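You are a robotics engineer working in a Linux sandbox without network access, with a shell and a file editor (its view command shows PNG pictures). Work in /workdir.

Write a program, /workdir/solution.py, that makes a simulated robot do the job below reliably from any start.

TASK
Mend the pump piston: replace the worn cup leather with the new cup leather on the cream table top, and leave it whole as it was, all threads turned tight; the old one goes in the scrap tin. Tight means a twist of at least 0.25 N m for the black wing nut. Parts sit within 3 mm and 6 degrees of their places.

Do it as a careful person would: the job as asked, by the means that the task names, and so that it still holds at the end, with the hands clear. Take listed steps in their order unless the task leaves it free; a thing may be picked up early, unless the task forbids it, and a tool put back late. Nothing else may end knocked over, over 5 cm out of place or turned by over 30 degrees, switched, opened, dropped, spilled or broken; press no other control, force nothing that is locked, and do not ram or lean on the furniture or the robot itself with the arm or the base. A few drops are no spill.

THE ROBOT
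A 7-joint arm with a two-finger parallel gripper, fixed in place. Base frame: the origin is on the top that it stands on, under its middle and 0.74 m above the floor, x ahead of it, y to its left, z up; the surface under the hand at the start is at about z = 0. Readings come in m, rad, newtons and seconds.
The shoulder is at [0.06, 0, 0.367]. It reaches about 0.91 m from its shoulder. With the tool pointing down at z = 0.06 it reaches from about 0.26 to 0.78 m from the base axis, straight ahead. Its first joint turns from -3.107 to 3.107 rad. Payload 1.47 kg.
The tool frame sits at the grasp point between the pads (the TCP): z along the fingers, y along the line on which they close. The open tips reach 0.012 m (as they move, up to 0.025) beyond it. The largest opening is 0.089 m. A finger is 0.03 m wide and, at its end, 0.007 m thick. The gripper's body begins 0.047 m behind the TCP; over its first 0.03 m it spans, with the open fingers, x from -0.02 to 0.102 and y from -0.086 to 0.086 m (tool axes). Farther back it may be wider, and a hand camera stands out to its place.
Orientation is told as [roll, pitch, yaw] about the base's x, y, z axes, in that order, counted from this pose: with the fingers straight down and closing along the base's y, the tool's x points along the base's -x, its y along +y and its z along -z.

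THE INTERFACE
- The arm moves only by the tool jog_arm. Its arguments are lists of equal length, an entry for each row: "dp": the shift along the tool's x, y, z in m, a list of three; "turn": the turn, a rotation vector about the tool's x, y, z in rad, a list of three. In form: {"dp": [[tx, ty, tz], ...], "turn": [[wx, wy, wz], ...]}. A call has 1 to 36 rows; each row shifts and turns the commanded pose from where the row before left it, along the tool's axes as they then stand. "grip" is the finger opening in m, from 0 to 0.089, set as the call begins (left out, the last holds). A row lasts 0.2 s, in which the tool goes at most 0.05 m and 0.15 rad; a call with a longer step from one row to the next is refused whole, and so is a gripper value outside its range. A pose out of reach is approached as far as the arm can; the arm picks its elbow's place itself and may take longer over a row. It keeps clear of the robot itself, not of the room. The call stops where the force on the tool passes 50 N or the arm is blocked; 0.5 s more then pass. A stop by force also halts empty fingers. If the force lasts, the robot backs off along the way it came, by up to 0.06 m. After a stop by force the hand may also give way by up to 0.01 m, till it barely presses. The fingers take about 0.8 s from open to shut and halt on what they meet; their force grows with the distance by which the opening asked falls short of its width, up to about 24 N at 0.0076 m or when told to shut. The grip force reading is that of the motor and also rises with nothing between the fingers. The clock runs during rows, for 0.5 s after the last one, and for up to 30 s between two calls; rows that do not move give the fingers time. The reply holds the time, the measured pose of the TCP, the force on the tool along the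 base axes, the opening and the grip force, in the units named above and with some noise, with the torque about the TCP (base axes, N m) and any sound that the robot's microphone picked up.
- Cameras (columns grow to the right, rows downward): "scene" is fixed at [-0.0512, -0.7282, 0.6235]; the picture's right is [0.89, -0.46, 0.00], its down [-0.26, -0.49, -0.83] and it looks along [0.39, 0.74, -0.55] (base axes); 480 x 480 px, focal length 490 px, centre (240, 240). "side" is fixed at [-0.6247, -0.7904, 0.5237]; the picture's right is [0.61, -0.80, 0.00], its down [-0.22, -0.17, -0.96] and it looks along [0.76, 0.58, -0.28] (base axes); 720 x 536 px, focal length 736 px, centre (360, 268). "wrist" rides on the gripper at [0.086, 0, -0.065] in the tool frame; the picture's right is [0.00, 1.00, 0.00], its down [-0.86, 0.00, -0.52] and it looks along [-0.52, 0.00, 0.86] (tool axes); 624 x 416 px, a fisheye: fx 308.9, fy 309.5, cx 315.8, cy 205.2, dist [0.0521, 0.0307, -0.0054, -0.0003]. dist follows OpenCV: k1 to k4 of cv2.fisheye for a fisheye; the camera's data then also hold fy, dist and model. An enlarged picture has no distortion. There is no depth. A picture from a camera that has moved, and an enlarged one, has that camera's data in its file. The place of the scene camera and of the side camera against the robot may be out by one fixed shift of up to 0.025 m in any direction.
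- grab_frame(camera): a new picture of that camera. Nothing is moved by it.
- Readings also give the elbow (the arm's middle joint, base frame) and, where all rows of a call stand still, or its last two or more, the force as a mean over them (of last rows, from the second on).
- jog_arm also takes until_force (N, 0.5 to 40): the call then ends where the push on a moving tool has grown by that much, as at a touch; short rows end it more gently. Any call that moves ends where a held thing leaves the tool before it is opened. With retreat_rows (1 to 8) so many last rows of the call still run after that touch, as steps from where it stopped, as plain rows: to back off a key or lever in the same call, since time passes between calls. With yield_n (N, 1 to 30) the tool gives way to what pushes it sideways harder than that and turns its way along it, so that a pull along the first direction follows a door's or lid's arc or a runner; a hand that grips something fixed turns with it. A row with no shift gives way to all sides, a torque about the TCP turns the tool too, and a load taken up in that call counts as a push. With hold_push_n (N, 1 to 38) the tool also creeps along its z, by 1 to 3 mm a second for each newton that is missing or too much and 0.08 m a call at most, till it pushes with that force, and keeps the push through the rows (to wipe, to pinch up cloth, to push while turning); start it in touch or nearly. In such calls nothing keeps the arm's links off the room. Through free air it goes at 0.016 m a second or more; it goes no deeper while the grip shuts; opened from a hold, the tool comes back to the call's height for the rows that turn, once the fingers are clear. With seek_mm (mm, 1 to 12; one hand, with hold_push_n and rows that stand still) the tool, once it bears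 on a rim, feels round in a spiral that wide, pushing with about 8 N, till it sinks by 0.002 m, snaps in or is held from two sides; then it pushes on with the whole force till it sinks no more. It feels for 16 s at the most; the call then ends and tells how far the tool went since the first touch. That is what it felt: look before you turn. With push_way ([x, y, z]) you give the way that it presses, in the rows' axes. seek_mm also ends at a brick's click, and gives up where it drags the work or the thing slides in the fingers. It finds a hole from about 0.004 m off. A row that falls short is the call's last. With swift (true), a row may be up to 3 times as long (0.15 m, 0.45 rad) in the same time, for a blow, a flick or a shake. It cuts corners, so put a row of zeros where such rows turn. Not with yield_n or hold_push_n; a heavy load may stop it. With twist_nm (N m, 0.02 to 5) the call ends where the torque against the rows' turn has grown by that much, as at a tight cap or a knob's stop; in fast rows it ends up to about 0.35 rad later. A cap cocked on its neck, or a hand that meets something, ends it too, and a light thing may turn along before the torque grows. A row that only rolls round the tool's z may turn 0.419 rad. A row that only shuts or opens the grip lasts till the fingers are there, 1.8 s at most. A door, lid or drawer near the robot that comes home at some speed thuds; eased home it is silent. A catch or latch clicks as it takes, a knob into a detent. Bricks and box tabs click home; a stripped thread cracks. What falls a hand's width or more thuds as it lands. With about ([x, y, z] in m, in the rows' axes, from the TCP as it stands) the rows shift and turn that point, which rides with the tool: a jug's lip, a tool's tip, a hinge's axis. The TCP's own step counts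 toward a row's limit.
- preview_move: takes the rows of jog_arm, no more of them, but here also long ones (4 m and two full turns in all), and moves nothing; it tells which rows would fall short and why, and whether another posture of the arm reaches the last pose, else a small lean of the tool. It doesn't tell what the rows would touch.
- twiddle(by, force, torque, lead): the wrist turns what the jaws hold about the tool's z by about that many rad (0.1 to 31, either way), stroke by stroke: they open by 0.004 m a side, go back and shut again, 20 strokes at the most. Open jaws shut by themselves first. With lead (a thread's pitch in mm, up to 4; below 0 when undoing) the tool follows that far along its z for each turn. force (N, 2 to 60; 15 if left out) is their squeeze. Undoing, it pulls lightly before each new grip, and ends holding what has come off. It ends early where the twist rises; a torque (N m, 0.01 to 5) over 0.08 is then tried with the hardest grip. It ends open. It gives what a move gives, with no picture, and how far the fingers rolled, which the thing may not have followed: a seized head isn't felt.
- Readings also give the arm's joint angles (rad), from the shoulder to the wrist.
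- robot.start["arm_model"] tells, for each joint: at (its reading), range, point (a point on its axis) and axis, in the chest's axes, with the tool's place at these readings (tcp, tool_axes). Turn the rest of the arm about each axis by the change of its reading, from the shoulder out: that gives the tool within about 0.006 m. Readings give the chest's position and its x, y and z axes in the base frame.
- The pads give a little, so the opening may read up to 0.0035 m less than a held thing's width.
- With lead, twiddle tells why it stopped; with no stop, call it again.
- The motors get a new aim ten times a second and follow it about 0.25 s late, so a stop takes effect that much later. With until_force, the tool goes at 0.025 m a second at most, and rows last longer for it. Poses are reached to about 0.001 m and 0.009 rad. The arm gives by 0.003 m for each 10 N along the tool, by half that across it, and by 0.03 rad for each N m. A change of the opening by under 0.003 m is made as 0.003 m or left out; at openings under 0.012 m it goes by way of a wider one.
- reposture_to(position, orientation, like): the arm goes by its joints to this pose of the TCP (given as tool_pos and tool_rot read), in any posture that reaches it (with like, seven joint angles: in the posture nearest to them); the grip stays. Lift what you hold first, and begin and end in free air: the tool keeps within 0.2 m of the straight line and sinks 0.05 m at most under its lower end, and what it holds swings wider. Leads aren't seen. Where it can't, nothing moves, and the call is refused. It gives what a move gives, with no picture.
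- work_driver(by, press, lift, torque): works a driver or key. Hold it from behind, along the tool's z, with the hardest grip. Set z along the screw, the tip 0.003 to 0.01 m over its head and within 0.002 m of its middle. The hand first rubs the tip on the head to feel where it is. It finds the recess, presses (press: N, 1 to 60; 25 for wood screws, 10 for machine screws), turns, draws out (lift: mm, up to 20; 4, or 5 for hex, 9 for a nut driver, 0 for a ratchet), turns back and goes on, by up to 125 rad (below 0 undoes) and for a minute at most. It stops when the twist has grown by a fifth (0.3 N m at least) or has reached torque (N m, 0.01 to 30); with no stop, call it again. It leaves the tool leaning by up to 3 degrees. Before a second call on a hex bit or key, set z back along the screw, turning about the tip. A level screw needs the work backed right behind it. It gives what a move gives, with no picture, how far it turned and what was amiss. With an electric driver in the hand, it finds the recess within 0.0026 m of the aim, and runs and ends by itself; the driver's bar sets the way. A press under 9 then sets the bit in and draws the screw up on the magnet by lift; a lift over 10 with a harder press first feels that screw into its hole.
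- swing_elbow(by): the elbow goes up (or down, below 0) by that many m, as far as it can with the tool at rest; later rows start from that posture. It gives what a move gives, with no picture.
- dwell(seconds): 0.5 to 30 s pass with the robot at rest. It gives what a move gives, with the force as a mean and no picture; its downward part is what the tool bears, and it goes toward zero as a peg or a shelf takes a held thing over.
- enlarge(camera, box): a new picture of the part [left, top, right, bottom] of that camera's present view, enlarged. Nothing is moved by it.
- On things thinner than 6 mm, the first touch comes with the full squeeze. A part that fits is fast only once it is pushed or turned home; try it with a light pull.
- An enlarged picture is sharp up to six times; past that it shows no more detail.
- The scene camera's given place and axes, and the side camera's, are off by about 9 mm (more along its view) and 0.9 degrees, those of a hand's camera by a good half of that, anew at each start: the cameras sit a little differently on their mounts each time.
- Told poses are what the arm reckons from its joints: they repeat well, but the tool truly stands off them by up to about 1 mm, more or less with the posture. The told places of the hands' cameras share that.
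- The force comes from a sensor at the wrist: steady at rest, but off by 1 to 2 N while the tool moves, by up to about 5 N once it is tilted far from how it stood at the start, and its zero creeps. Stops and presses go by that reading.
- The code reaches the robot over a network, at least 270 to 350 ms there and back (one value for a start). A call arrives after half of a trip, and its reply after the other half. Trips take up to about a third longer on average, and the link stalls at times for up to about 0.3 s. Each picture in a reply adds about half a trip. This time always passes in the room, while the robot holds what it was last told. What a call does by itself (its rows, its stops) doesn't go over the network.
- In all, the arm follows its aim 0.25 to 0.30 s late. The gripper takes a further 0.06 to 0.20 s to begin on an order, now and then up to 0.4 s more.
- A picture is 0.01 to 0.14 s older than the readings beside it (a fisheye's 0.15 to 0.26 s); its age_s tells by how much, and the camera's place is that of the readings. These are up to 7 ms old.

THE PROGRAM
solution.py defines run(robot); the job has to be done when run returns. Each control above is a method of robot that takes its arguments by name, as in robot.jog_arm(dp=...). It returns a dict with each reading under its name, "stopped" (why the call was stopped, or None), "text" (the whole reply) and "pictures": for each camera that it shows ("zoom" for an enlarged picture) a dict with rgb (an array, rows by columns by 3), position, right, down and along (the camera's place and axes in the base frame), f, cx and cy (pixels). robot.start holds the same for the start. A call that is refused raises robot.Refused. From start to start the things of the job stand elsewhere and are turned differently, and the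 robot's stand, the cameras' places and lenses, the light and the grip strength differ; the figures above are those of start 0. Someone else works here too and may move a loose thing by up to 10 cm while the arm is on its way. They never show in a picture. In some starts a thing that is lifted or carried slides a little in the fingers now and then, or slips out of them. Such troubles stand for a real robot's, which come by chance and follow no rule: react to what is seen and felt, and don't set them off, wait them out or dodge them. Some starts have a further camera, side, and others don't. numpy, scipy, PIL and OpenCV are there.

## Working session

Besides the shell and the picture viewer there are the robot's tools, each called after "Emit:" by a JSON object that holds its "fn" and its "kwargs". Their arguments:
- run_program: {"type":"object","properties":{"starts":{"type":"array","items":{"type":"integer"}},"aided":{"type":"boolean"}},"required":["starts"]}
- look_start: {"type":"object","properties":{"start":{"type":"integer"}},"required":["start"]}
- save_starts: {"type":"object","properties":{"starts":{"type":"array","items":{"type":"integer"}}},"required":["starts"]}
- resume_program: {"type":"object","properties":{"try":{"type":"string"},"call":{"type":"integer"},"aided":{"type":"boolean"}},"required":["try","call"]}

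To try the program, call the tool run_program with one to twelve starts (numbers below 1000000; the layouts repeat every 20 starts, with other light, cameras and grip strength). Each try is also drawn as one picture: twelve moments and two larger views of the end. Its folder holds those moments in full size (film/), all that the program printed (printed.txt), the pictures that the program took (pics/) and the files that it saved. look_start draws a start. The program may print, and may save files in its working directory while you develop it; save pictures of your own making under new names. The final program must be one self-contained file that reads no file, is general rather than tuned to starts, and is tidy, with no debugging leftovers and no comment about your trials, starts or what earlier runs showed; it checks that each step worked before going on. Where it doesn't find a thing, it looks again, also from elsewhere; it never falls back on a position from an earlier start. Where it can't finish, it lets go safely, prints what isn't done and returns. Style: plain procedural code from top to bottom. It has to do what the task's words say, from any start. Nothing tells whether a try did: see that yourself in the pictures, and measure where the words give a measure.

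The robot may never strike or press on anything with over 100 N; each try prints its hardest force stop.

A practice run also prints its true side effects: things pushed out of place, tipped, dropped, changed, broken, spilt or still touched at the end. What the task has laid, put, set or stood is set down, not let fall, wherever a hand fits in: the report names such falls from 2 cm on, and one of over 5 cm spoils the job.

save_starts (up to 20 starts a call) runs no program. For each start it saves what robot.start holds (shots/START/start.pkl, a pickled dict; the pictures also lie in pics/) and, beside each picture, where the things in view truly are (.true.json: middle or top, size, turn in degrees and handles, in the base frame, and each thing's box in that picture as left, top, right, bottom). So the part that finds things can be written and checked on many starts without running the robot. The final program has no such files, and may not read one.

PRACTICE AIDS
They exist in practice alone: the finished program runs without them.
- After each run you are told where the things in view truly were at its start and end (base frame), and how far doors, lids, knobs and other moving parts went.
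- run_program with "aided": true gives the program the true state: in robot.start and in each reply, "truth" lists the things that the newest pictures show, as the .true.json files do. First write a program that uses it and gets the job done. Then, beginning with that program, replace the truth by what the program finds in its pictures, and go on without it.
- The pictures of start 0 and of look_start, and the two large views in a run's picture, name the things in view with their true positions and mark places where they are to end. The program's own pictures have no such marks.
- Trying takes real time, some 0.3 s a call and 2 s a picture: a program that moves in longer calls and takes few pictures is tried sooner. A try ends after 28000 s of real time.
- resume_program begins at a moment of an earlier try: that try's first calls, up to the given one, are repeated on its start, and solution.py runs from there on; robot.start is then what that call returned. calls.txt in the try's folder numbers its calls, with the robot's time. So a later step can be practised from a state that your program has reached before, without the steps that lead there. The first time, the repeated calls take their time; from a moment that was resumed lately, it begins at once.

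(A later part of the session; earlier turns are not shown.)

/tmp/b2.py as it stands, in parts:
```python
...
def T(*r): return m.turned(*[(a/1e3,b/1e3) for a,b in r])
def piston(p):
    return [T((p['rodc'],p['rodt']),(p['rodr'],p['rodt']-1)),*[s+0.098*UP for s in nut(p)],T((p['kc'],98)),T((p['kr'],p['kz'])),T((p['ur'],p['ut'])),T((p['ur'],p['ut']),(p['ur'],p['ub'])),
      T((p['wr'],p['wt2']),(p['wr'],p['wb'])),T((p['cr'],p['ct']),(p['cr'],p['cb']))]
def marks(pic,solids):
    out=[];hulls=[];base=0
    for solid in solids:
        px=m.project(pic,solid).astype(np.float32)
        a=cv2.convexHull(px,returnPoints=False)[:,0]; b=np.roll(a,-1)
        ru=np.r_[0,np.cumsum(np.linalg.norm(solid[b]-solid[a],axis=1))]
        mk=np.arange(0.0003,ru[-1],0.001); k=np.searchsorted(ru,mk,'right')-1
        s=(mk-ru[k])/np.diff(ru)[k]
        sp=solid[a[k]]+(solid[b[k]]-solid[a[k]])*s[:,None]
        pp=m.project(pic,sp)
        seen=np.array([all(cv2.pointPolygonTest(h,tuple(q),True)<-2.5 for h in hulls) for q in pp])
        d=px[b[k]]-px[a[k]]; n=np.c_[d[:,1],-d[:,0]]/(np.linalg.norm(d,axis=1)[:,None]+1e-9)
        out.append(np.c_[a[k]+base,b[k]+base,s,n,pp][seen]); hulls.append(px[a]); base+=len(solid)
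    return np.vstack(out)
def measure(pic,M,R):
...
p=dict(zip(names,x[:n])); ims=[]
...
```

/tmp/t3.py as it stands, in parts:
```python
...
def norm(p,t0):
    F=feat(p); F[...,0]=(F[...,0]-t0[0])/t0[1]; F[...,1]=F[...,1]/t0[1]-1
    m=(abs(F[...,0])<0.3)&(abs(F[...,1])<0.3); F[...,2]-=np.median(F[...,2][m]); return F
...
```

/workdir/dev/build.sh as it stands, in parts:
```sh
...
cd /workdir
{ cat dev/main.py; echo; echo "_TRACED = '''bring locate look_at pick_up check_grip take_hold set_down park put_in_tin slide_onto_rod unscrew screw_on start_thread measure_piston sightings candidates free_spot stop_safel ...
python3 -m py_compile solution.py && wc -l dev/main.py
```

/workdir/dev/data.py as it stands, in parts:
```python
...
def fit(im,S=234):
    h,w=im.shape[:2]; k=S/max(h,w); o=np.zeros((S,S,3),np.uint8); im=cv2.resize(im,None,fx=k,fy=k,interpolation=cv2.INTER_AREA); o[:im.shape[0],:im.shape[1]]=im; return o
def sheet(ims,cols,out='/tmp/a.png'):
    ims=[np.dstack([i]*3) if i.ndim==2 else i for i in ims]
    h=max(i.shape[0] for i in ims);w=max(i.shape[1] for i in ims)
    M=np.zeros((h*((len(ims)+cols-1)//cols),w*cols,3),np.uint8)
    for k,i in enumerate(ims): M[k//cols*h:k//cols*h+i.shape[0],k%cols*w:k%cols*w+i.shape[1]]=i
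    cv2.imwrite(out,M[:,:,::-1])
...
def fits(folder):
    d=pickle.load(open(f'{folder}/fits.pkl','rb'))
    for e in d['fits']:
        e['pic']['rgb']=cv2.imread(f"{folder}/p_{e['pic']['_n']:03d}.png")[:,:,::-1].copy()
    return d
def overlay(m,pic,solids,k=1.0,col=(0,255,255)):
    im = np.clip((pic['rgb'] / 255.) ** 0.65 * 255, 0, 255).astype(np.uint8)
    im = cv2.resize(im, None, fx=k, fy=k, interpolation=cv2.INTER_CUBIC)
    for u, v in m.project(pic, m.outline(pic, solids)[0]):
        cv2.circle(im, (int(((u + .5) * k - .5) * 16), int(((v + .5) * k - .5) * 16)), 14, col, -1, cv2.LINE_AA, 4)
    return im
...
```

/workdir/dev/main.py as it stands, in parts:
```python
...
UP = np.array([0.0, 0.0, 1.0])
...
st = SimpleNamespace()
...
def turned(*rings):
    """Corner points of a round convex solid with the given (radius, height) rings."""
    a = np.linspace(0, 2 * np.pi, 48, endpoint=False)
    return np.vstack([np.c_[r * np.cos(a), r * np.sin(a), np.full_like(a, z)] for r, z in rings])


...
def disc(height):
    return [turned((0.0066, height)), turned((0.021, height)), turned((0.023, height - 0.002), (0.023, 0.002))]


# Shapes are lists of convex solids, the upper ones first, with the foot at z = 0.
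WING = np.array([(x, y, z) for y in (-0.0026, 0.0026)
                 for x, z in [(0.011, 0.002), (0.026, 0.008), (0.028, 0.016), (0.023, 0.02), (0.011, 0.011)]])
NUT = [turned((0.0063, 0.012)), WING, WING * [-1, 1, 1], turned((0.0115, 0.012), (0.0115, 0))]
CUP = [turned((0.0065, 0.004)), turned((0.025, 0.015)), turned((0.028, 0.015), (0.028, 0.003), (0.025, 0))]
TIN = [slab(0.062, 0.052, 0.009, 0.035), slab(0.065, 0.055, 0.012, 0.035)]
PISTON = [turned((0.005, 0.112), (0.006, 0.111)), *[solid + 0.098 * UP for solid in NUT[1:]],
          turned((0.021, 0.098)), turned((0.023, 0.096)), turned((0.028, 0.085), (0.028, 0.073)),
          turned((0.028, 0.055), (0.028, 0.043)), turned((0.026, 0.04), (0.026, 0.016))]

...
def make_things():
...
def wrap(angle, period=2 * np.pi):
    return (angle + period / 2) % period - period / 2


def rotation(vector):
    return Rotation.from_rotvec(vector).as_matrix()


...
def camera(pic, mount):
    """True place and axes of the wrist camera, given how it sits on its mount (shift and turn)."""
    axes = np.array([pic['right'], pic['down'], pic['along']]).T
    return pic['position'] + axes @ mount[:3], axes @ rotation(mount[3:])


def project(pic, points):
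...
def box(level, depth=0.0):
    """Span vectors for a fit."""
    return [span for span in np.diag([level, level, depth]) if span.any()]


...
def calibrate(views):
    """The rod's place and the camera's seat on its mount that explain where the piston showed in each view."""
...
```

View /tmp/a.png

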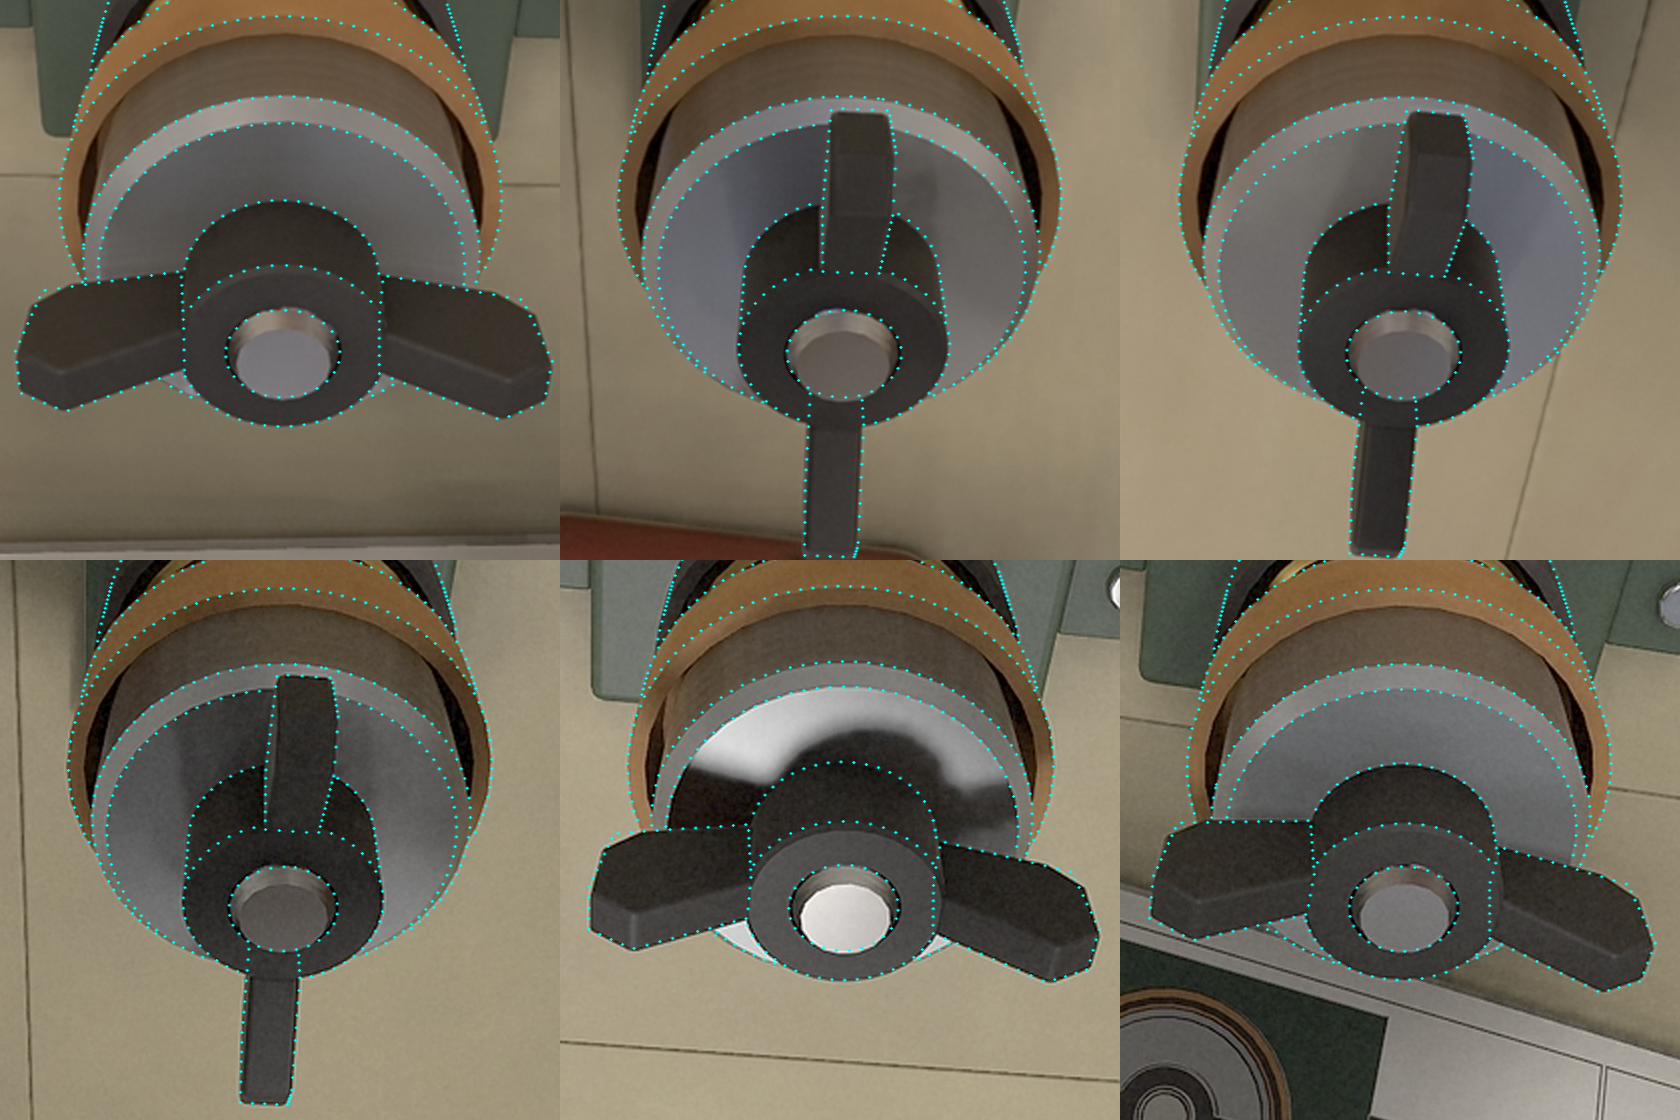

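```bash
cd /workdir; python3 - <<'E'
s=open('dev/main.py').read()
s=s.replace("""    return [turned((0.0066, height)), turned((0.021, height)), turned((0.023, height - 0.002), (0.023, 0.002))]""",
"""    return [turned((0.0066, height)), turned((0.0215, height)), turned((0.0235, height - 0.002), (0.0235, 0.002))]""")
s=s.replace("""WING = np.array([(x, y, z) for y in (-0.0026, 0.0026)
                 for x, z in [(0.011, 0.002), (0.026, 0.008), (0.028, 0.016), (0.023, 0.02), (0.011, 0.011)]])""",
"""WING = np.array([(x, y, z) for y in (-0.003, 0.003)
                 for x, z in [(0.011, 0.002), (0.0267, 0.0064), (0.028, 0.0164), (0.023, 0.019), (0.011, 0.012)]])""")
s=s.replace("turned((0.028, 0.015), (0.028, 0.003), (0.025, 0))]","turned((0.028, 0.015), (0.028, 0.0025), (0.0255, 0))]")
s=s.replace("""          turned((0.021, 0.098)), turned((0.023, 0.096)), turned((0.028, 0.085), (0.028, 0.073)),
          turned((0.028, 0.055), (0.028, 0.043)), turned((0.026, 0.04), (0.026, 0.016))]""",
"""          turned((0.0215, 0.098)), turned((0.0235, 0.096)), turned((0.028, 0.085), (0.028, 0.0725)),
          turned((0.028, 0.055), (0.028, 0.0425)), turned((0.026, 0.04), (0.026, 0.018))]""")
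open('dev/main.py','w').write(s)
E
cat > /tmp/t7.py <<'E'
import sys,time; sys.path.insert(0,'/workdir/dev')
from data import *; import main as m
np.set_printoptions(suppress=True,precision=1,linewidth=200)
m.make_things(); UP=m.UP
ims=[]
for r in ['012_start60','012_start77','012_start74']:
    d=fits('runs/'+r); F=[e for e in d['fits'] if 'out' in e]
    m.st.rod=d['rod']; m.st.mount=np.zeros(6); views=[]
    for e in F[:6]:
        pic=e['pic']; place,yaw,sc=m.fit(pic,m.PISTON,e['guess'],e['spans'],e['axis'],e['angles'])
        eye,axes=m.camera(pic,m.st.mount); views.append((pic,(place+0.09*UP-eye)@axes)); m.calibrate(views)
    print(r,'rod',m.st.rod*1e3,d['rod']*1e3,'mount',m.st.mount*1e3,d['mount']*1e3)
    res=[]
    for e in F[:6]:
        place,yaw,sc=m.fit(e['pic'],m.PISTON,m.st.rod,m.box(.004,.004),e['axis'],np.array([-.05,.05])+e['out'][1]); res.append((place-m.st.rod)*1e3)
    print(np.array(res).T)
    for e in F[6:]:
        pic=e['pic']
        if e['out'][2]<0.4: continue
        tr=[x for x in pic['_truth'] if 'leaflet' not in x['name'] and 'centre' in x]
        inhand=len(e['angles'])==13
        H=max(s[:,2].max() for s in e['shape'])
        if not inhand:
            shape={2:m.TIN,4:m.NUT}.get(len(e['shape'])) or (m.CUP if H<0.02 else m.disc(H))
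            out=m.fit(pic,shape,e['guess'],e['spans'],e['axis'],e['angles']); c=out[0]+H/2*UP
        else:
            item=[t for t in m.st.things if t.name==pic['_hand']][0]
            if item.shape is m.CUP: shape=e['shape']
            elif item is m.st.nut:
                w=e['shape'][1].mean(0); yaw=np.arctan2(w[1],w[0]); shape=[(s-0.0095*UP)@m.rotation(yaw*UP).T for s in m.NUT]
            else: shape=[s-item.height/2*UP for s in item.shape]
            out=m.fit(pic,shape,e['guess'],e['spans'],e['axis'],e['angles']); c=out[0]
        t=min(tr,key=lambda x:np.linalg.norm(np.array(x['centre'])-c))
        print('  ',pic['_n'],'HAND' if inhand else '    ',t['name'].ljust(18),'z%.3f'%c[2],'err(tool axes)',(c-t['centre'])@e['axes']*1e3,'old',(e['out'][0]+c-out[0]-t['centre'])@e['axes']*1e3,'ang %.2f sc %.2f (%.2f)'%(out[1],out[2],e['out'][2]))
        if r=='012_start60':
            R=m.rotation(out[1]*e['axis']); ims.append(overlay(m,pic,[s@R.T+out[0] for s in shape],1.0))
pickle.dump(ims,open('/tmp/ims.pkl','wb'))
E
python3 /tmp/t7.py
```

```text
012_start60 rod [ 340.7 -250.3    0. ] [ 340.6 -250.3    0. ] mount [ 0.6  0.3  7.7 -4.5  4.  -0.1] [ 0.3  1.3  9.3  1.   5.9 -0.3]
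[[ 0.1  0.  -0.1 -0.   0.   0. ]
 [ 0.1 -0.1  0.1  0.   0.1 -0.1]
 [-0.6  0.2 -0.   0.  -0.2  0.2]]
   27      black wing nut     z0.109 err(tool axes) [ 0.1 -0.4 -0.6] old [-0.7 -0.   0.4] ang 1.58 sc 0.75 (0.68)
   107 HAND black wing nut     z0.162 err(tool axes) [-0.9 -0.2  0.8] old [-2.  -0.3  1.3] ang -0.03 sc 0.61 (0.46)
   113      black wing nut     z0.011 err(tool axes) [ 1.5 -0.1 -0.7] old [ 2.2  0.2 -2.5] ang 1.71 sc 0.76 (0.66)
   115      iron keeper        z0.086 err(tool axes) [-0.5 -0.6  0.1] old [ 0.4 -0.7 -1.8] ang 0.00 sc 0.70 (0.71)
   122 HAND iron keeper        z0.154 err(tool axes) [0.9 0.6 0.4] old [1.3 0.5 0.2] ang 0.00 sc 0.86 (0.86)
   128      iron keeper        z0.012 err(tool axes) [ 0.3 -0.2  0.1] old [ 1.6 -0.1 -3.2] ang 0.00 sc 0.87 (0.87)
   130      cup leather        z0.080 err(tool axes) [ 1.2 -0.5 -2. ] old [ 0.4 -0.5 -0.7] ang 0.00 sc 0.71 (0.72)
   139 HAND cup leather        z0.156 err(tool axes) [-0.2  0.5  0.3] old [-1.5  0.4  1.2] ang 0.04 sc 0.64 (0.65)
   145      cup leather        z0.010 err(tool axes) [ 2.   0.9 -2.4] old [ 1.4  1.  -0.9] ang 0.00 sc 0.70 (0.71)
   147      brass spacer       z0.057 err(tool axes) [-0.3 -0.6  0.1] old [ 0.7 -0.6 -2.4] ang 0.00 sc 0.65 (0.66)
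   154 HAND brass spacer       z0.153 err(tool axes) [0.1 0.6 0. ] old [ 0.7  0.5 -0.2] ang 0.00 sc 0.87 (0.87)
   160      brass spacer       z0.013 err(tool axes) [ 0.9 -0.3  0.3] old [ 2.1 -0.2 -3.1] ang 0.00 sc 0.93 (0.93)
   162      worn cup leather   z0.050 err(tool axes) [ 0.9 -0.9 -1.6] old [ 0.3 -0.9 -0.4] ang 0.00 sc 0.54 (0.57)
   170      scrap tin          z0.017 err(tool axes) [0.9 1.  1.5] old [2.  1.2 1.6] ang 1.64 sc 0.85 (0.85)
   172 HAND worn cup leather   z0.156 err(tool axes) [0.1 0.6 0. ] old [-1.2  0.5  1.3] ang 0.06 sc 0.62 (0.62)
   178      worn cup leather   z0.004 err(tool axes) [ 5.4 -0.8  7.5] old [ 1.8  0.1 -1.4] ang 0.00 sc 0.53 (0.73)
   180      scrap tin          z0.017 err(tool axes) [1.8 0.5 1.2] old [1.4 0.6 2.5] ang 1.64 sc 0.90 (0.89)
   182      cup leather        z0.011 err(tool axes) [ 3.1 -1.1 -2.9] old [ 2.6 -1.  -1.4] ang 0.00 sc 0.71 (0.72)
   190 HAND cup leather        z0.156 err(tool axes) [ 0.1 -1.1  0.2] old [-1.  -1.3  1.5] ang 0.01 sc 0.59 (0.60)
   200      cup leather        z0.050 err(tool axes) [ 1.8 -0.8 -2.2] old [ 1.  -0.8 -0.8] ang 0.00 sc 0.64 (0.66)
   202      brass spacer       z0.013 err(tool axes) [0.9 0.  0.3] old [ 2.2  0.1 -3. ] ang 0.00 sc 0.92 (0.92)
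   209 HAND brass spacer       z0.152 err(tool axes) [-0.3 -0.5  0.2] old [ 0.1 -0.7 -0. ] ang 0.00 sc 0.82 (0.82)
   215      brass spacer       z0.057 err(tool axes) [-0.8 -0.8 -0.2] old [ 0.1 -0.9 -2.5] ang 0.00 sc 0.71 (0.72)
   217      cup leather        z0.010 err(tool axes) [ 2.1  1.2 -2.2] old [ 1.5  1.3 -0.6] ang 0.00 sc 0.71 (0.73)
   229      cup leather        z0.010 err(tool axes) [ 2.9 -0.5 -2.2] old [ 2.4 -0.4 -0.6] ang 0.00 sc 0.72 (0.74)
   236 HAND cup leather        z0.157 err(tool axes) [ 0.2 -0.5 -0.1] old [-1.2 -0.6  1.3] ang 0.01 sc 0.58 (0.58)
   246      cup leather        z0.080 err(tool axes) [ 1.7 -0.8 -2.3] old [ 0.9 -0.9 -0.9] ang 0.00 sc 0.71 (0.71)
   248      iron keeper        z0.012 err(tool axes) [ 0.4 -0.2  0.2] old [ 1.7 -0.2 -3.1] ang 0.00 sc 0.83 (0.83)
   255 HAND iron keeper        z0.151 err(tool axes) [-0.1 -0.7 -0.2] old [ 0.3 -0.8 -0.4] ang -0.00 sc 0.83 (0.83)
   261      iron keeper        z0.086 err(tool axes) [-0.4 -0.5  0.3] old [ 0.7 -0.6 -1.7] ang 0.00 sc 0.74 (0.73)
   263      black wing nut     z0.010 err(tool axes) [ 0.9 -0.1  0.1] old [0.8 0.1 0.1] ang 1.71 sc 0.74 (0.65)
   270 HAND black wing nut     z0.162 err(tool axes) [-0.9  1.1  0.2] old [-2.1  0.9  1.1] ang -0.01 sc 0.67 (0.49)
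   341      black wing nut     z0.109 err(tool axes) [ 1.2  0.5 -0.9] old [0.5 0.6 0.3] ang 0.29 sc 0.76 (0.68)
012_start77 rod [390.2 -99.8   0. ] [390.2 -99.8   0. ] mount [ -3.8   0.4 -11.5   1.   -8.2  -0. ] [-4.   1.1 -9.9  4.8 -6.7 -0.8]
[[ 0.1  0.2 -0.1 -0.1 -0.2  0.4]
 [-0.1  0.4 -0.  -0.1 -0.2  0.1]
 [-0.6 -0.6 -0.3 -0.1 -0.1 -0.2]]
   26      black wing nut     z0.108 err(tool axes) [-1.3 -0.1 -0.1] old [-1.5 -0.1  0.5] ang 1.58 sc 0.82 (0.76)
   101 HAND black wing nut     z0.161 err(tool axes) [-1.4  0.3  0.8] old [-1.7  0.7  2.4] ang -0.01 sc 0.63 (0.47)
   107      black wing nut     z0.011 err(tool axes) [ 0.7 -0.8 -1.1] old [ 0.7 -0.8 -1.1] ang 2.00 sc 0.76 (0.68)
   109      iron keeper        z0.085 err(tool axes) [-0.7 -0.1  0.9] old [ 1.  -0.2 -1.6] ang 0.00 sc 0.69 (0.70)
   117 HAND iron keeper        z0.153 err(tool axes) [ 0.3 -0.1  0.4] old [ 1.  -0.2  0.1] ang 0.00 sc 0.81 (0.83)
   123      iron keeper        z0.012 err(tool axes) [-0.3 -0.1  0.3] old [ 1.3 -0.1 -3.4] ang 0.00 sc 0.58 (0.58)
   125      cup leather        z0.080 err(tool axes) [ 1.  -0.5 -1.5] old [ 0.2 -0.4 -0.2] ang 0.00 sc 0.75 (0.77)
   132 HAND cup leather        z0.158 err(tool axes) [ 0.2 -0.3 -0. ] old [-1.2 -0.3  2.1] ang 0.04 sc 0.65 (0.64)
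   138      cup leather        z0.010 err(tool axes) [ 1.3 -0.6 -2.2] old [ 0.9 -0.4 -0.8] ang 0.00 sc 0.71 (0.74)
   140      brass spacer       z0.056 err(tool axes) [-0.5 -0.2  0.8] old [ 0.7 -0.3 -1.8] ang 0.00 sc 0.72 (0.73)
   147 HAND brass spacer       z0.152 err(tool axes) [ 0.  -0.3  0.6] old [ 0.9 -0.4  0.1] ang -0.01 sc 0.85 (0.85)
   153      brass spacer       z0.012 err(tool axes) [-0.2 -0.4  0.6] old [ 1.3 -0.4 -2.9] ang 0.00 sc 0.90 (0.90)
   155      worn cup leather   z0.050 err(tool axes) [ 1.2 -0.2 -1.9] old [ 0.6 -0.2 -0.6] ang 0.00 sc 0.56 (0.58)
   162      scrap tin          z0.018 err(tool axes) [1.  0.1 0. ] old [0.6 0.2 1.3] ang 1.71 sc 0.91 (0.91)
   164 HAND worn cup leather   z0.155 err(tool axes) [0.  0.1 0.1] old [-1.2  0.2  1.3] ang -0.01 sc 0.55 (0.55)
   170      worn cup leather   z0.013 err(tool axes) [ 0.8 -0.9 -0.7] old [ 1.1 -0.7 -0.7] ang 0.00 sc 0.66 (0.70)
   172      scrap tin          z0.017 err(tool axes) [ 0.1 -0.5  1. ] old [-0.3 -0.4  2.5] ang 1.71 sc 0.90 (0.90)
   174      cup leather        z0.009 err(tool axes) [ 0.4  0.  -1.3] old [ 0.6  0.1 -1.3] ang 0.00 sc 0.68 (0.69)
   181 HAND cup leather        z0.157 err(tool axes) [ 0.2  0.4 -0.6] old [-1.4  0.5  2. ] ang 0.07 sc 0.66 (0.63)
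   189      cup leather        z0.050 err(tool axes) [ 1.2 -0.6 -1.9] old [ 0.5 -0.5 -0.4] ang 0.00 sc 0.64 (0.66)
   191      brass spacer       z0.012 err(tool axes) [-0.2 -0.7  0.7] old [ 1.2 -0.7 -2.8] ang 0.00 sc 0.93 (0.93)
   198 HAND brass spacer       z0.152 err(tool axes) [-1.1  0.   0.1] old [-0.4 -0.1 -0.2] ang -0.01 sc 0.85 (0.85)
   206      brass spacer       z0.056 err(tool axes) [-0.4 -0.9  1.1] old [ 1.4 -0.7 -2.4] ang 0.00 sc 0.69 (0.69)
   208      cup leather        z0.011 err(tool axes) [ 1.2 -0.8 -2.9] old [ 0.6 -0.7 -1.4] ang 0.00 sc 0.71 (0.74)
   221      cup leather        z0.011 err(tool axes) [ 2.2 -0.8 -2.8] old [ 1.5 -0.6 -1. ] ang 0.00 sc 0.71 (0.73)
   228 HAND cup leather        z0.156 err(tool axes) [ 0.7 -0.2 -0.4] old [-0.3 -0.2  0.9] ang 0.05 sc 0.68 (0.68)
   234      cup leather        z0.079 err(tool axes) [ 1.9 -0.4 -1.4] old [ 1.3 -0.4 -0.1] ang 0.00 sc 0.73 (0.73)
   236      iron keeper        z0.012 err(tool axes) [-0.3  0.   0.3] old [ 1.2  0.1 -3.3] ang 0.00 sc 0.58 (0.58)
   243 HAND iron keeper        z0.152 err(tool axes) [-0.1 -0.7  0. ] old [ 0.8 -0.7 -0.5] ang -0.01 sc 0.75 (0.76)
   251      iron keeper        z0.086 err(tool axes) [-0.5 -0.2  0.4] old [ 0.7 -0.3 -1.6] ang 0.00 sc 0.76 (0.77)
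   253      black wing nut     z0.012 err(tool axes) [ 1.2 -0.5 -1.7] old [ 0.7 -0.7 -1.1] ang 2.01 sc 0.80 (0.71)
   260 HAND black wing nut     z0.160 err(tool axes) [-2.4  0.8  1.6] old [-3.3  0.7  2.3] ang -0.02 sc 0.66 (0.54)
012_start74 rod [629.3 -77.9   0. ] [629.3 -77.9   0. ] mount [-1.2 -1.1  7.2 -7.2 -2.7 -5.2] [-1.3 -0.4  8.6 -2.8 -2.1 -5.6]
[[ 0.1 -0.  -0.2 -0.1 -0.   0.2]
 [ 0.1  0.   0.5 -0.1 -0.2 -0.1]
 [-0.8 -0.1 -0.2 -0.1 -0.3 -0.5]]
   26      black wing nut     z0.108 err(tool axes) [-0.2 -0.6 -0.1] old [-0.4 -0.4  0.4] ang 2.35 sc 0.74 (0.71)
   102 HAND black wing nut     z0.160 err(tool axes) [-1.9 -0.4  1.1] old [-2.  -0.   2.2] ang -0.03 sc 0.59 (0.43)
   108      black wing nut     z0.010 err(tool axes) [-0.6  0.4  0.1] old [ 0.6  0.5 -2. ] ang 2.34 sc 0.77 (0.72)
   110      iron keeper        z0.085 err(tool axes) [-0.4 -0.3  0.9] old [ 0.7 -0.3 -1.1] ang 0.00 sc 0.76 (0.75)
   117 HAND iron keeper        z0.153 err(tool axes) [-0.5  0.3 -0.3] old [ 0.   0.3 -0.6] ang -0.00 sc 0.87 (0.88)
   123      iron keeper        z0.011 err(tool axes) [-1.1  0.1  1.3] old [ 0.5  0.1 -2.9] ang 0.00 sc 0.64 (0.63)
   125      cup leather        z0.079 err(tool axes) [ 1.2 -0.3 -1.5] old [ 0.3 -0.3  0.1] ang 0.00 sc 0.74 (0.75)
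   133 HAND cup leather        z0.157 err(tool axes) [0.3 0.2 0. ] old [-0.7  0.2  1.1] ang 0.01 sc 0.62 (0.62)
   139      cup leather        z0.010 err(tool axes) [ 1.   0.1 -2.4] old [ 0.6  0.2 -1.1] ang 0.00 sc 0.72 (0.74)
   141      brass spacer       z0.056 err(tool axes) [-0.4 -0.   0.8] old [ 0.9 -0.2 -1.9] ang 0.00 sc 0.77 (0.77)
   150 HAND brass spacer       z0.155 err(tool axes) [-0.4  0.4 -0.1] old [ 0.5  0.4 -0.6] ang -0.00 sc 0.89 (0.89)
   156      brass spacer       z0.013 err(tool axes) [0.3 0.5 0.3] old [ 1.8  0.4 -3.3] ang 0.00 sc 0.80 (0.80)
   158      worn cup leather   z0.050 err(tool axes) [ 1.  -0.4 -1.7] old [ 0.4 -0.4 -0.5] ang 0.00 sc 0.57 (0.59)
   167      scrap tin          z0.018 err(tool axes) [ 0.6 -0.2  0.5] old [ 0.4 -0.1  1.7] ang 2.86 sc 0.83 (0.83)
   169 HAND worn cup leather   z0.155 err(tool axes) [0.4 0.2 0.2] old [-0.6  0.2  1.4] ang 0.03 sc 0.57 (0.57)
   175      worn cup leather   z0.014 err(tool axes) [ 0.2  0.  -1.7] old [-0.   0.  -0.8] ang 0.00 sc 0.71 (0.74)
   177      scrap tin          z0.017 err(tool axes) [ 0.3 -0.1  0.8] old [ 0.9 -0.3  1.8] ang 2.86 sc 0.83 (0.83)
   179      cup leather        z0.010 err(tool axes) [ 1.  -0.3 -2.1] old [ 0.5 -0.3 -0.6] ang 0.00 sc 0.71 (0.73)
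   186 HAND cup leather        z0.152 err(tool axes) [-0.6  0.3  0.6] old [-1.5  0.3  1.7] ang 0.02 sc 0.57 (0.57)
   188 HAND cup leather        z0.152 err(tool axes) [-0.8  0.   1. ] old [-1.8  0.1  2.2] ang 0.01 sc 0.60 (0.60)
   194      cup leather        z0.010 err(tool axes) [ 0.7  0.5 -2.2] old [ 0.3  0.6 -0.7] ang 0.00 sc 0.75 (0.76)
   201 HAND cup leather        z0.155 err(tool axes) [ 0.  -0.4  0.2] old [-0.7 -0.4  1.2] ang 0.03 sc 0.61 (0.61)
   211      cup leather        z0.049 err(tool axes) [ 1.2  0.2 -1.4] old [ 0.6  0.3 -0.1] ang 0.00 sc 0.66 (0.68)
   213      brass spacer       z0.013 err(tool axes) [0.3 0.3 0.1] old [ 1.8  0.2 -3.4] ang 0.00 sc 0.86 (0.86)
   222 HAND brass spacer       z0.153 err(tool axes) [ 0.1 -0.   0.9] old [ 0.8 -0.1  0.5] ang -0.00 sc 0.88 (0.88)
   228      brass spacer       z0.057 err(tool axes) [ 0.6  0.2 -0.1] old [ 1.9  0.2 -2.8] ang 0.00 sc 0.76 (0.76)
   230      cup leather        z0.010 err(tool axes) [ 0.9  0.3 -2. ] old [ 0.5  0.4 -0.7] ang 0.00 sc 0.74 (0.75)
   237 HAND cup leather        z0.155 err(tool axes) [ 0.1 -0.1  0.5] old [-0.9 -0.1  1.7] ang 0.02 sc 0.62 (0.62)
   247      cup leather        z0.079 err(tool axes) [ 1.6 -0.5 -1.4] old [ 0.9 -0.5 -0.1] ang 0.00 sc 0.73 (0.73)
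   249      iron keeper        z0.012 err(tool axes) [-0.9 -0.   0. ] old [ 0.6 -0.1 -3.5] ang 0.00 sc 0.68 (0.69)
   256 HAND iron keeper        z0.151 err(tool axes) [-0.3  0.1 -0.1] old [ 0.7  0.2 -0.5] ang -0.01 sc 0.76 (0.76)
   262      iron keeper        z0.085 err(tool axes) [ 0.5 -0.4  0.6] old [ 1.3 -0.5 -0.9] ang 0.00 sc 0.81 (0.82)
   264      black wing nut     z0.012 err(tool axes) [-0.1  0.1 -1.6] old [ 0.5  0.1 -2.4] ang 2.35 sc 0.79 (0.73)
   272 HAND black wing nut     z0.159 err(tool axes) [-1.9 -0.3  1.4] old [-3.6 -0.6  2.8] ang -0.02 sc 0.67 (0.56)
```

```bash
cd /workdir; cat > /tmp/t8.py <<'E'
import sys,time; sys.path.insert(0,'/workdir/dev')
from data import *; import main as m
from scipy.optimize import least_squares
np.set_printoptions(suppress=True,precision=2,linewidth=200)
src=open('/tmp/b2.py').read(); UP=m.UP
exec(src[src.index('def T('):src.index('def piston')]); exec(src[src.index('def marks'):src.index('x=[list')])
MO={'012_start60':[0.6,0.3,7.7,-4.5,4.,-0.1],'012_start77':[-3.8,0.4,-11.5,1.,-8.2,0],'012_start74':[-1.2,-1.1,7.2,-7.2,-2.7,-5.2]}
def run(sel,model,p0,zs,title,turn=False):
    E=[]
    for r in MO:
        for e in fits('runs/'+r)['fits']:
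            if 'out' in e and e['out'][2]>0.5 and sel(e):
                e['mount']=np.array(MO[r])/1e3; z=min(zs,key=lambda z:abs(z-e['out'][0][2])); e['z']=z
                if abs(z-e['out'][0][2])<0.003: E.append(e)
    n=len(p0); x=np.r_[p0,np.concatenate([np.r_[e['out'][0][:2]*1e3,e['out'][1]] for e in E])]
    def W(x,i): return [s@m.rotation(turn*x[n+3*i+2]*UP).T+np.r_[x[n+3*i:n+3*i+2]/1e3,E[i]['z']] for s in model(x[:n])]
    for R in (6,4,3,2.5):
        obs=[]
        for i,e in enumerate(E): m.st.mount=e['mount']; obs.append(measure(e['pic'],marks(e['pic'],W(x,i)),R))
        def res(x):
            r=[(x[:n]-p0)/3]
            for i,e in enumerate(E):
                m.st.mount=e['mount']; V=np.vstack(W(x,i)); M,q=obs[i]; a,b=V[M[:,0].astype(int)],V[M[:,1].astype(int)]
                r.append(((m.project(e['pic'],a+(b-a)*M[:,2:3])-q)*M[:,3:5]).sum(1))
            return np.concatenate(r)
        x=least_squares(res,x,loss='soft_l1',f_scale=0.5,max_nfev=6).x
    print(title,len(E),x[:n],np.median(abs(res(x))))
    out=[]
    for i in (0,len(E)//2,len(E)-1):
        m.st.mount=E[i]['mount']; out.append(overlay(m,E[i]['pic'],W(x,i),1.6)[220:780,220:780])
    return out
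H=lambda e:max(s[:,2].max() for s in e['shape'])
ims=run(lambda e:len(e['shape'])==3 and len(e['angles'])==1 and H(e)<0.02,lambda p:[T((p[0],p[1])),T((p[2],p[3])),T((p[4],p[3])),T((p[4],p[3]),(p[4],p[5]))],[6.5,4,25,15,28,2.5],[0,.04,.07],'cup')
def nut(p):
    W=np.array([(x,y,z) for y in (-p[3],p[3]) for x,z in np.reshape(p[4:],(5,2))])/1000
    return [T((p[0],p[2])),W,W*[-1,1,1],T((p[1],p[2]),(p[1],0))]
ims+=run(lambda e:len(e['shape'])==4 and len(e['angles'])>13,nut,[6.3,11.5,12,3,11,2,26.7,6.4,28,16.4,23,19,11,12],[0,.098],'nut',True)
sheet(ims,3)
E
python3 /tmp/t8.py
```

```text
cup 24 [ 6.45  2.85 26.02 15.25 27.99  0.61] 0.707926174991909
nut 10 [ 6.31 11.47 12.33  2.93 10.94  1.87 27.18  6.31 28.   16.49 22.95 18.97 10.67 12.17] 0.2996576027527944
```

View /tmp/a.png

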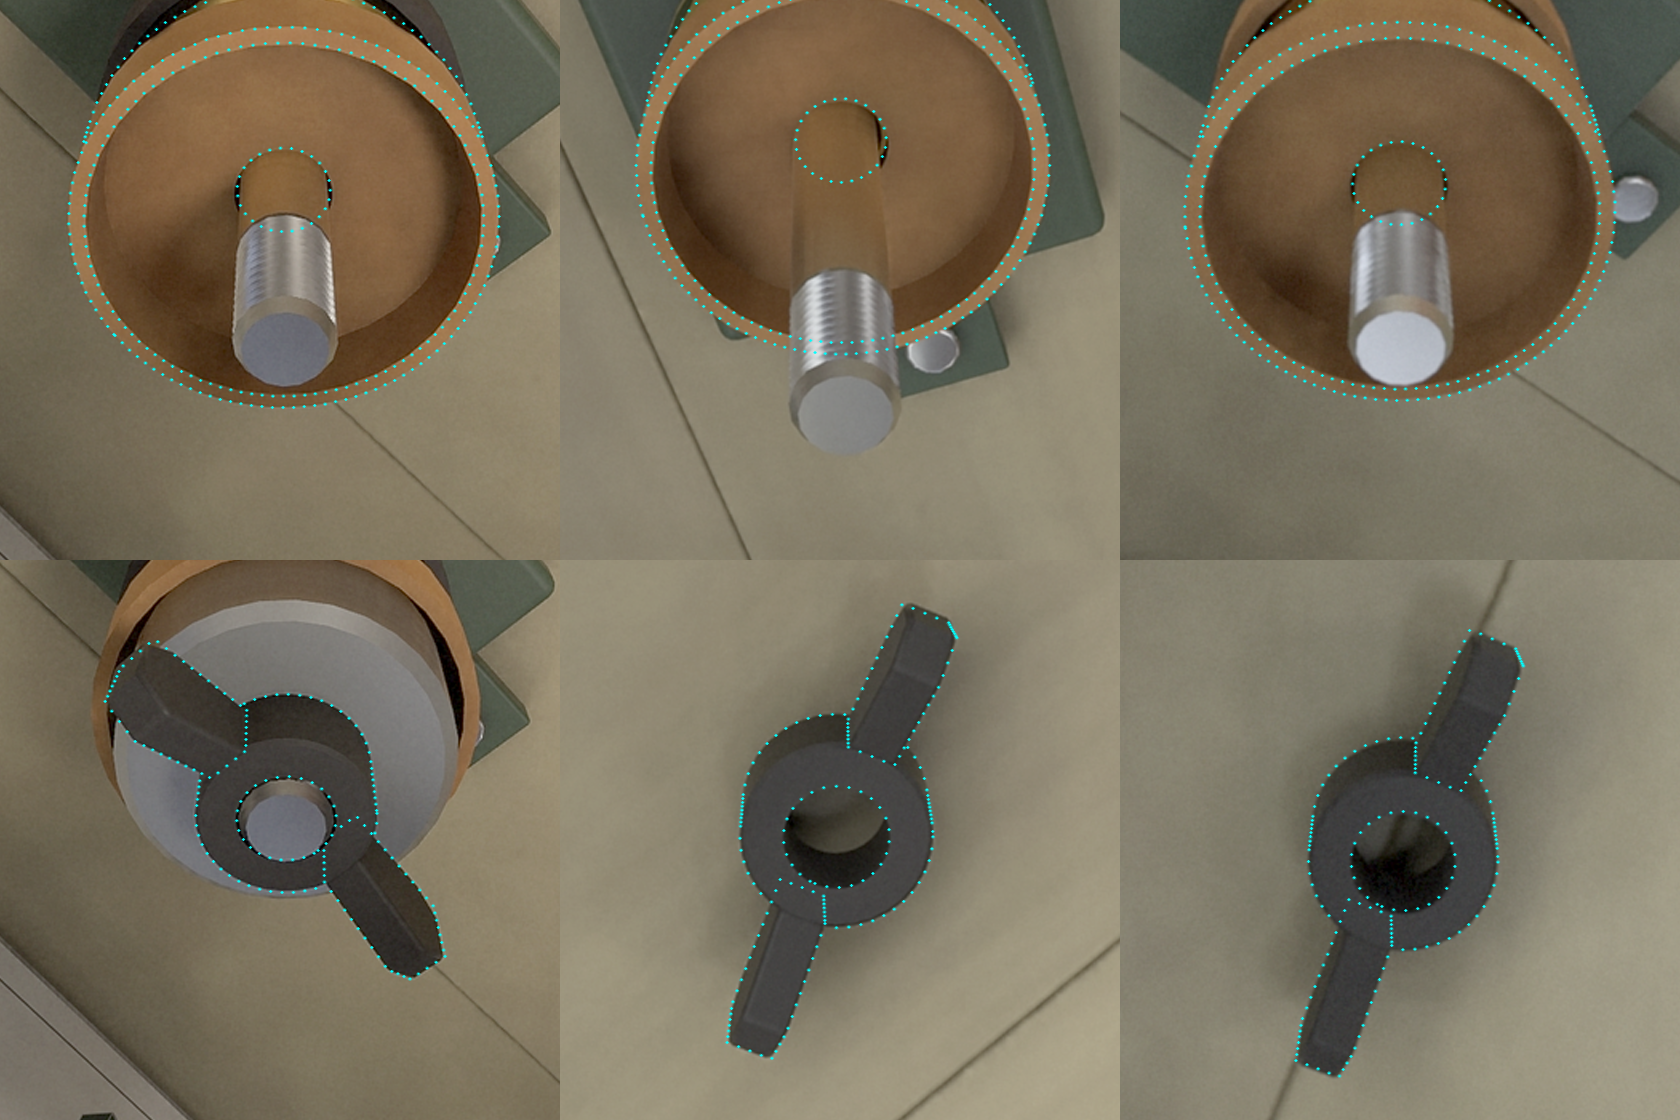

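```bash
cd /workdir; python3 - <<'E'
s=open('dev/main.py').read()
s=s.replace("(0.0267, 0.0064), (0.028, 0.0164)","(0.027, 0.0063), (0.028, 0.0165)")
s=s.replace("CUP = [turned((0.0065, 0.004)), turned((0.025, 0.015)), turned((0.028, 0.015), (0.028, 0.0025), (0.0255, 0))]","CUP = [turned((0.0065, 0.004)), turned((0.026, 0.015)), turned((0.028, 0.015), (0.028, 0.002), (0.026, 0))]")
open('dev/main.py','w').write(s)
E
cat > /tmp/t9.py <<'E'
import sys,time; sys.path.insert(0,'/workdir/dev')
from data import *; import main as m
np.set_printoptions(suppress=True,precision=2,linewidth=200)
m.make_things(); UP=m.UP
MO={'012_start60':[0.6,0.3,7.7,-4.5,4.,-0.1],'012_start77':[-3.8,0.4,-11.5,1.,-8.2,0],'012_start74':[-1.2,-1.1,7.2,-7.2,-2.7,-5.2]}
E=[]
for r in MO:
    for e in fits('runs/'+r)['fits']:
        if 'out' in e and e['out'][2]>0.4: e['mount']=np.array(MO[r])/1e3; E.append(e)
def err(e,c):
    tr=[x for x in e['pic']['_truth'] if 'leaflet' not in x['name'] and 'centre' in x]
    t=min(tr,key=lambda x:np.linalg.norm(np.array(x['centre'])-c)); return (c-t['centre'])@e['axes']*1e3
H=lambda e:max(s[:,2].max() for s in e['shape'])
R=[]
for e in E:
    if len(e['shape'])==3 and len(e['angles'])==1 and H(e)<0.02:
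        m.st.mount=e['mount']; o=m.fit(e['pic'],m.CUP,e['guess'],e['spans']); R.append(np.r_[err(e,o[0]+.0075*UP),o[2]])
print('cups',np.median(R,0),np.std(R,0),np.array(R)[:,3].min())
ims=[]
for bul in (0,0.25,0.5,0.75,1):
  for sy in (0,0.5,):
    R=[]
    for e in E:
        if len(e['angles'])==13 and 'leather' in e['pic']['_hand']:
            m.st.mount=e['mount']; sq=e['opening']/0.056; a=e['axes'][:,1]; U=np.c_[np.cross(a,UP),a,UP]
            shape=[(s-.0075*UP)@(U@np.diag([1+bul*(1-sq),sq+sy*(1-sq),1])).T for s in m.CUP]
            o=m.fit(e['pic'],shape,e['guess'],e['spans'],e['axis'],e['angles']); R.append(np.r_[err(e,o[0]),o[1],o[2]])
            if bul==0.5 and sy==0 and len(ims)<3: ims.append(overlay(m,e['pic'],[s@m.rotation(o[1]*e['axis']).T+o[0] for s in shape],1)[30:590,30:590])
    print(bul,sy,np.median(R,0),np.std(R,0))
R=[]
for e in E:
    if len(e['angles'])==13 and 'nut' in e['pic']['_hand']:
        m.st.mount=e['mount']; w=e['shape'][1].mean(0); yaw=np.arctan2(w[1],w[0]); shape=[(s-0.0095*UP)@m.rotation(yaw*UP).T for s in m.NUT]
        o=m.fit(e['pic'],shape,e['guess'],e['spans'],e['axis'],e['angles']); print('nut',err(e,o[0]+.0005*UP),o[1:], m.wrap(yaw-np.arctan2(e['axes'][1,0],e['axes'][0,0]),np.pi))
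        if e['pic']['_n']>200: ims.append(overlay(m,e['pic'],[s@m.rotation(o[1]*e['axis']).T+o[0] for s in shape],1.7)[230:790,250:810])
sheet(ims,3)
E
python3 /tmp/t9.py
```

```text
cups [-0.41 -0.41  1.56  0.85] [0.65 0.52 0.26 0.07] 0.6551287174224854
0 0 [0.03 0.13 0.34 0.01 0.79] [0.29 0.48 0.34 0.1  0.03]
0 0.5 [-3.64  0.13  3.84 -0.03  0.76] [0.35 0.49 0.55 0.11 0.05]
0.25 0 [-0.25  0.08  0.46  0.02  0.76] [0.4  0.48 0.38 0.1  0.04]
0.25 0.5 [-4.12  0.19  4.29 -0.01  0.78] [0.38 0.49 0.59 0.13 0.04]
0.5 0 [-0.44  0.1   0.61  0.04  0.72] [0.42 0.48 0.39 0.1  0.03]
0.5 0.5 [-4.48  0.18  4.37  0.    0.79] [0.47 0.49 0.58 0.11 0.03]
0.75 0 [-0.48  0.12  0.48  0.06  0.69] [0.39 0.46 0.35 0.09 0.03]
0.75 0.5 [-4.63  0.17  4.58  0.02  0.78] [0.53 0.49 0.59 0.1  0.03]
1 0 [-0.47  0.12  0.54  0.07  0.68] [0.6  0.46 0.31 0.08 0.04]
1 0.5 [-4.97  0.18  4.82  0.04  0.76] [0.57 0.49 0.63 0.1  0.03]
nut [-1.11 -0.27  0.39] (np.float64(-0.0177241131647135), np.float64(0.6103243231773376)) -0.39438128336319966
nut [-1.35  1.01  0.07] (np.float64(-0.011415044252134493), np.float64(0.6684614419937134)) 0.3867290678430866
nut [-2.06  0.36  1.1 ] (np.float64(-0.013887890834305174), np.float64(0.6385383605957031)) -0.3897272787201589
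nut [-2.7   0.87  1.38] (np.float64(-0.01613262572472539), np.float64(0.6541517972946167)) 0.39146024189293005
nut [-2.58 -0.29  1.21] (np.float64(-0.026844920413173788), np.float64(0.6039559841156006)) -0.39949579811736147
nut [-2.67 -0.35  1.5 ] (np.float64(-0.024248880150862125), np.float64(0.6779165267944336)) 0.38530561415310105
```

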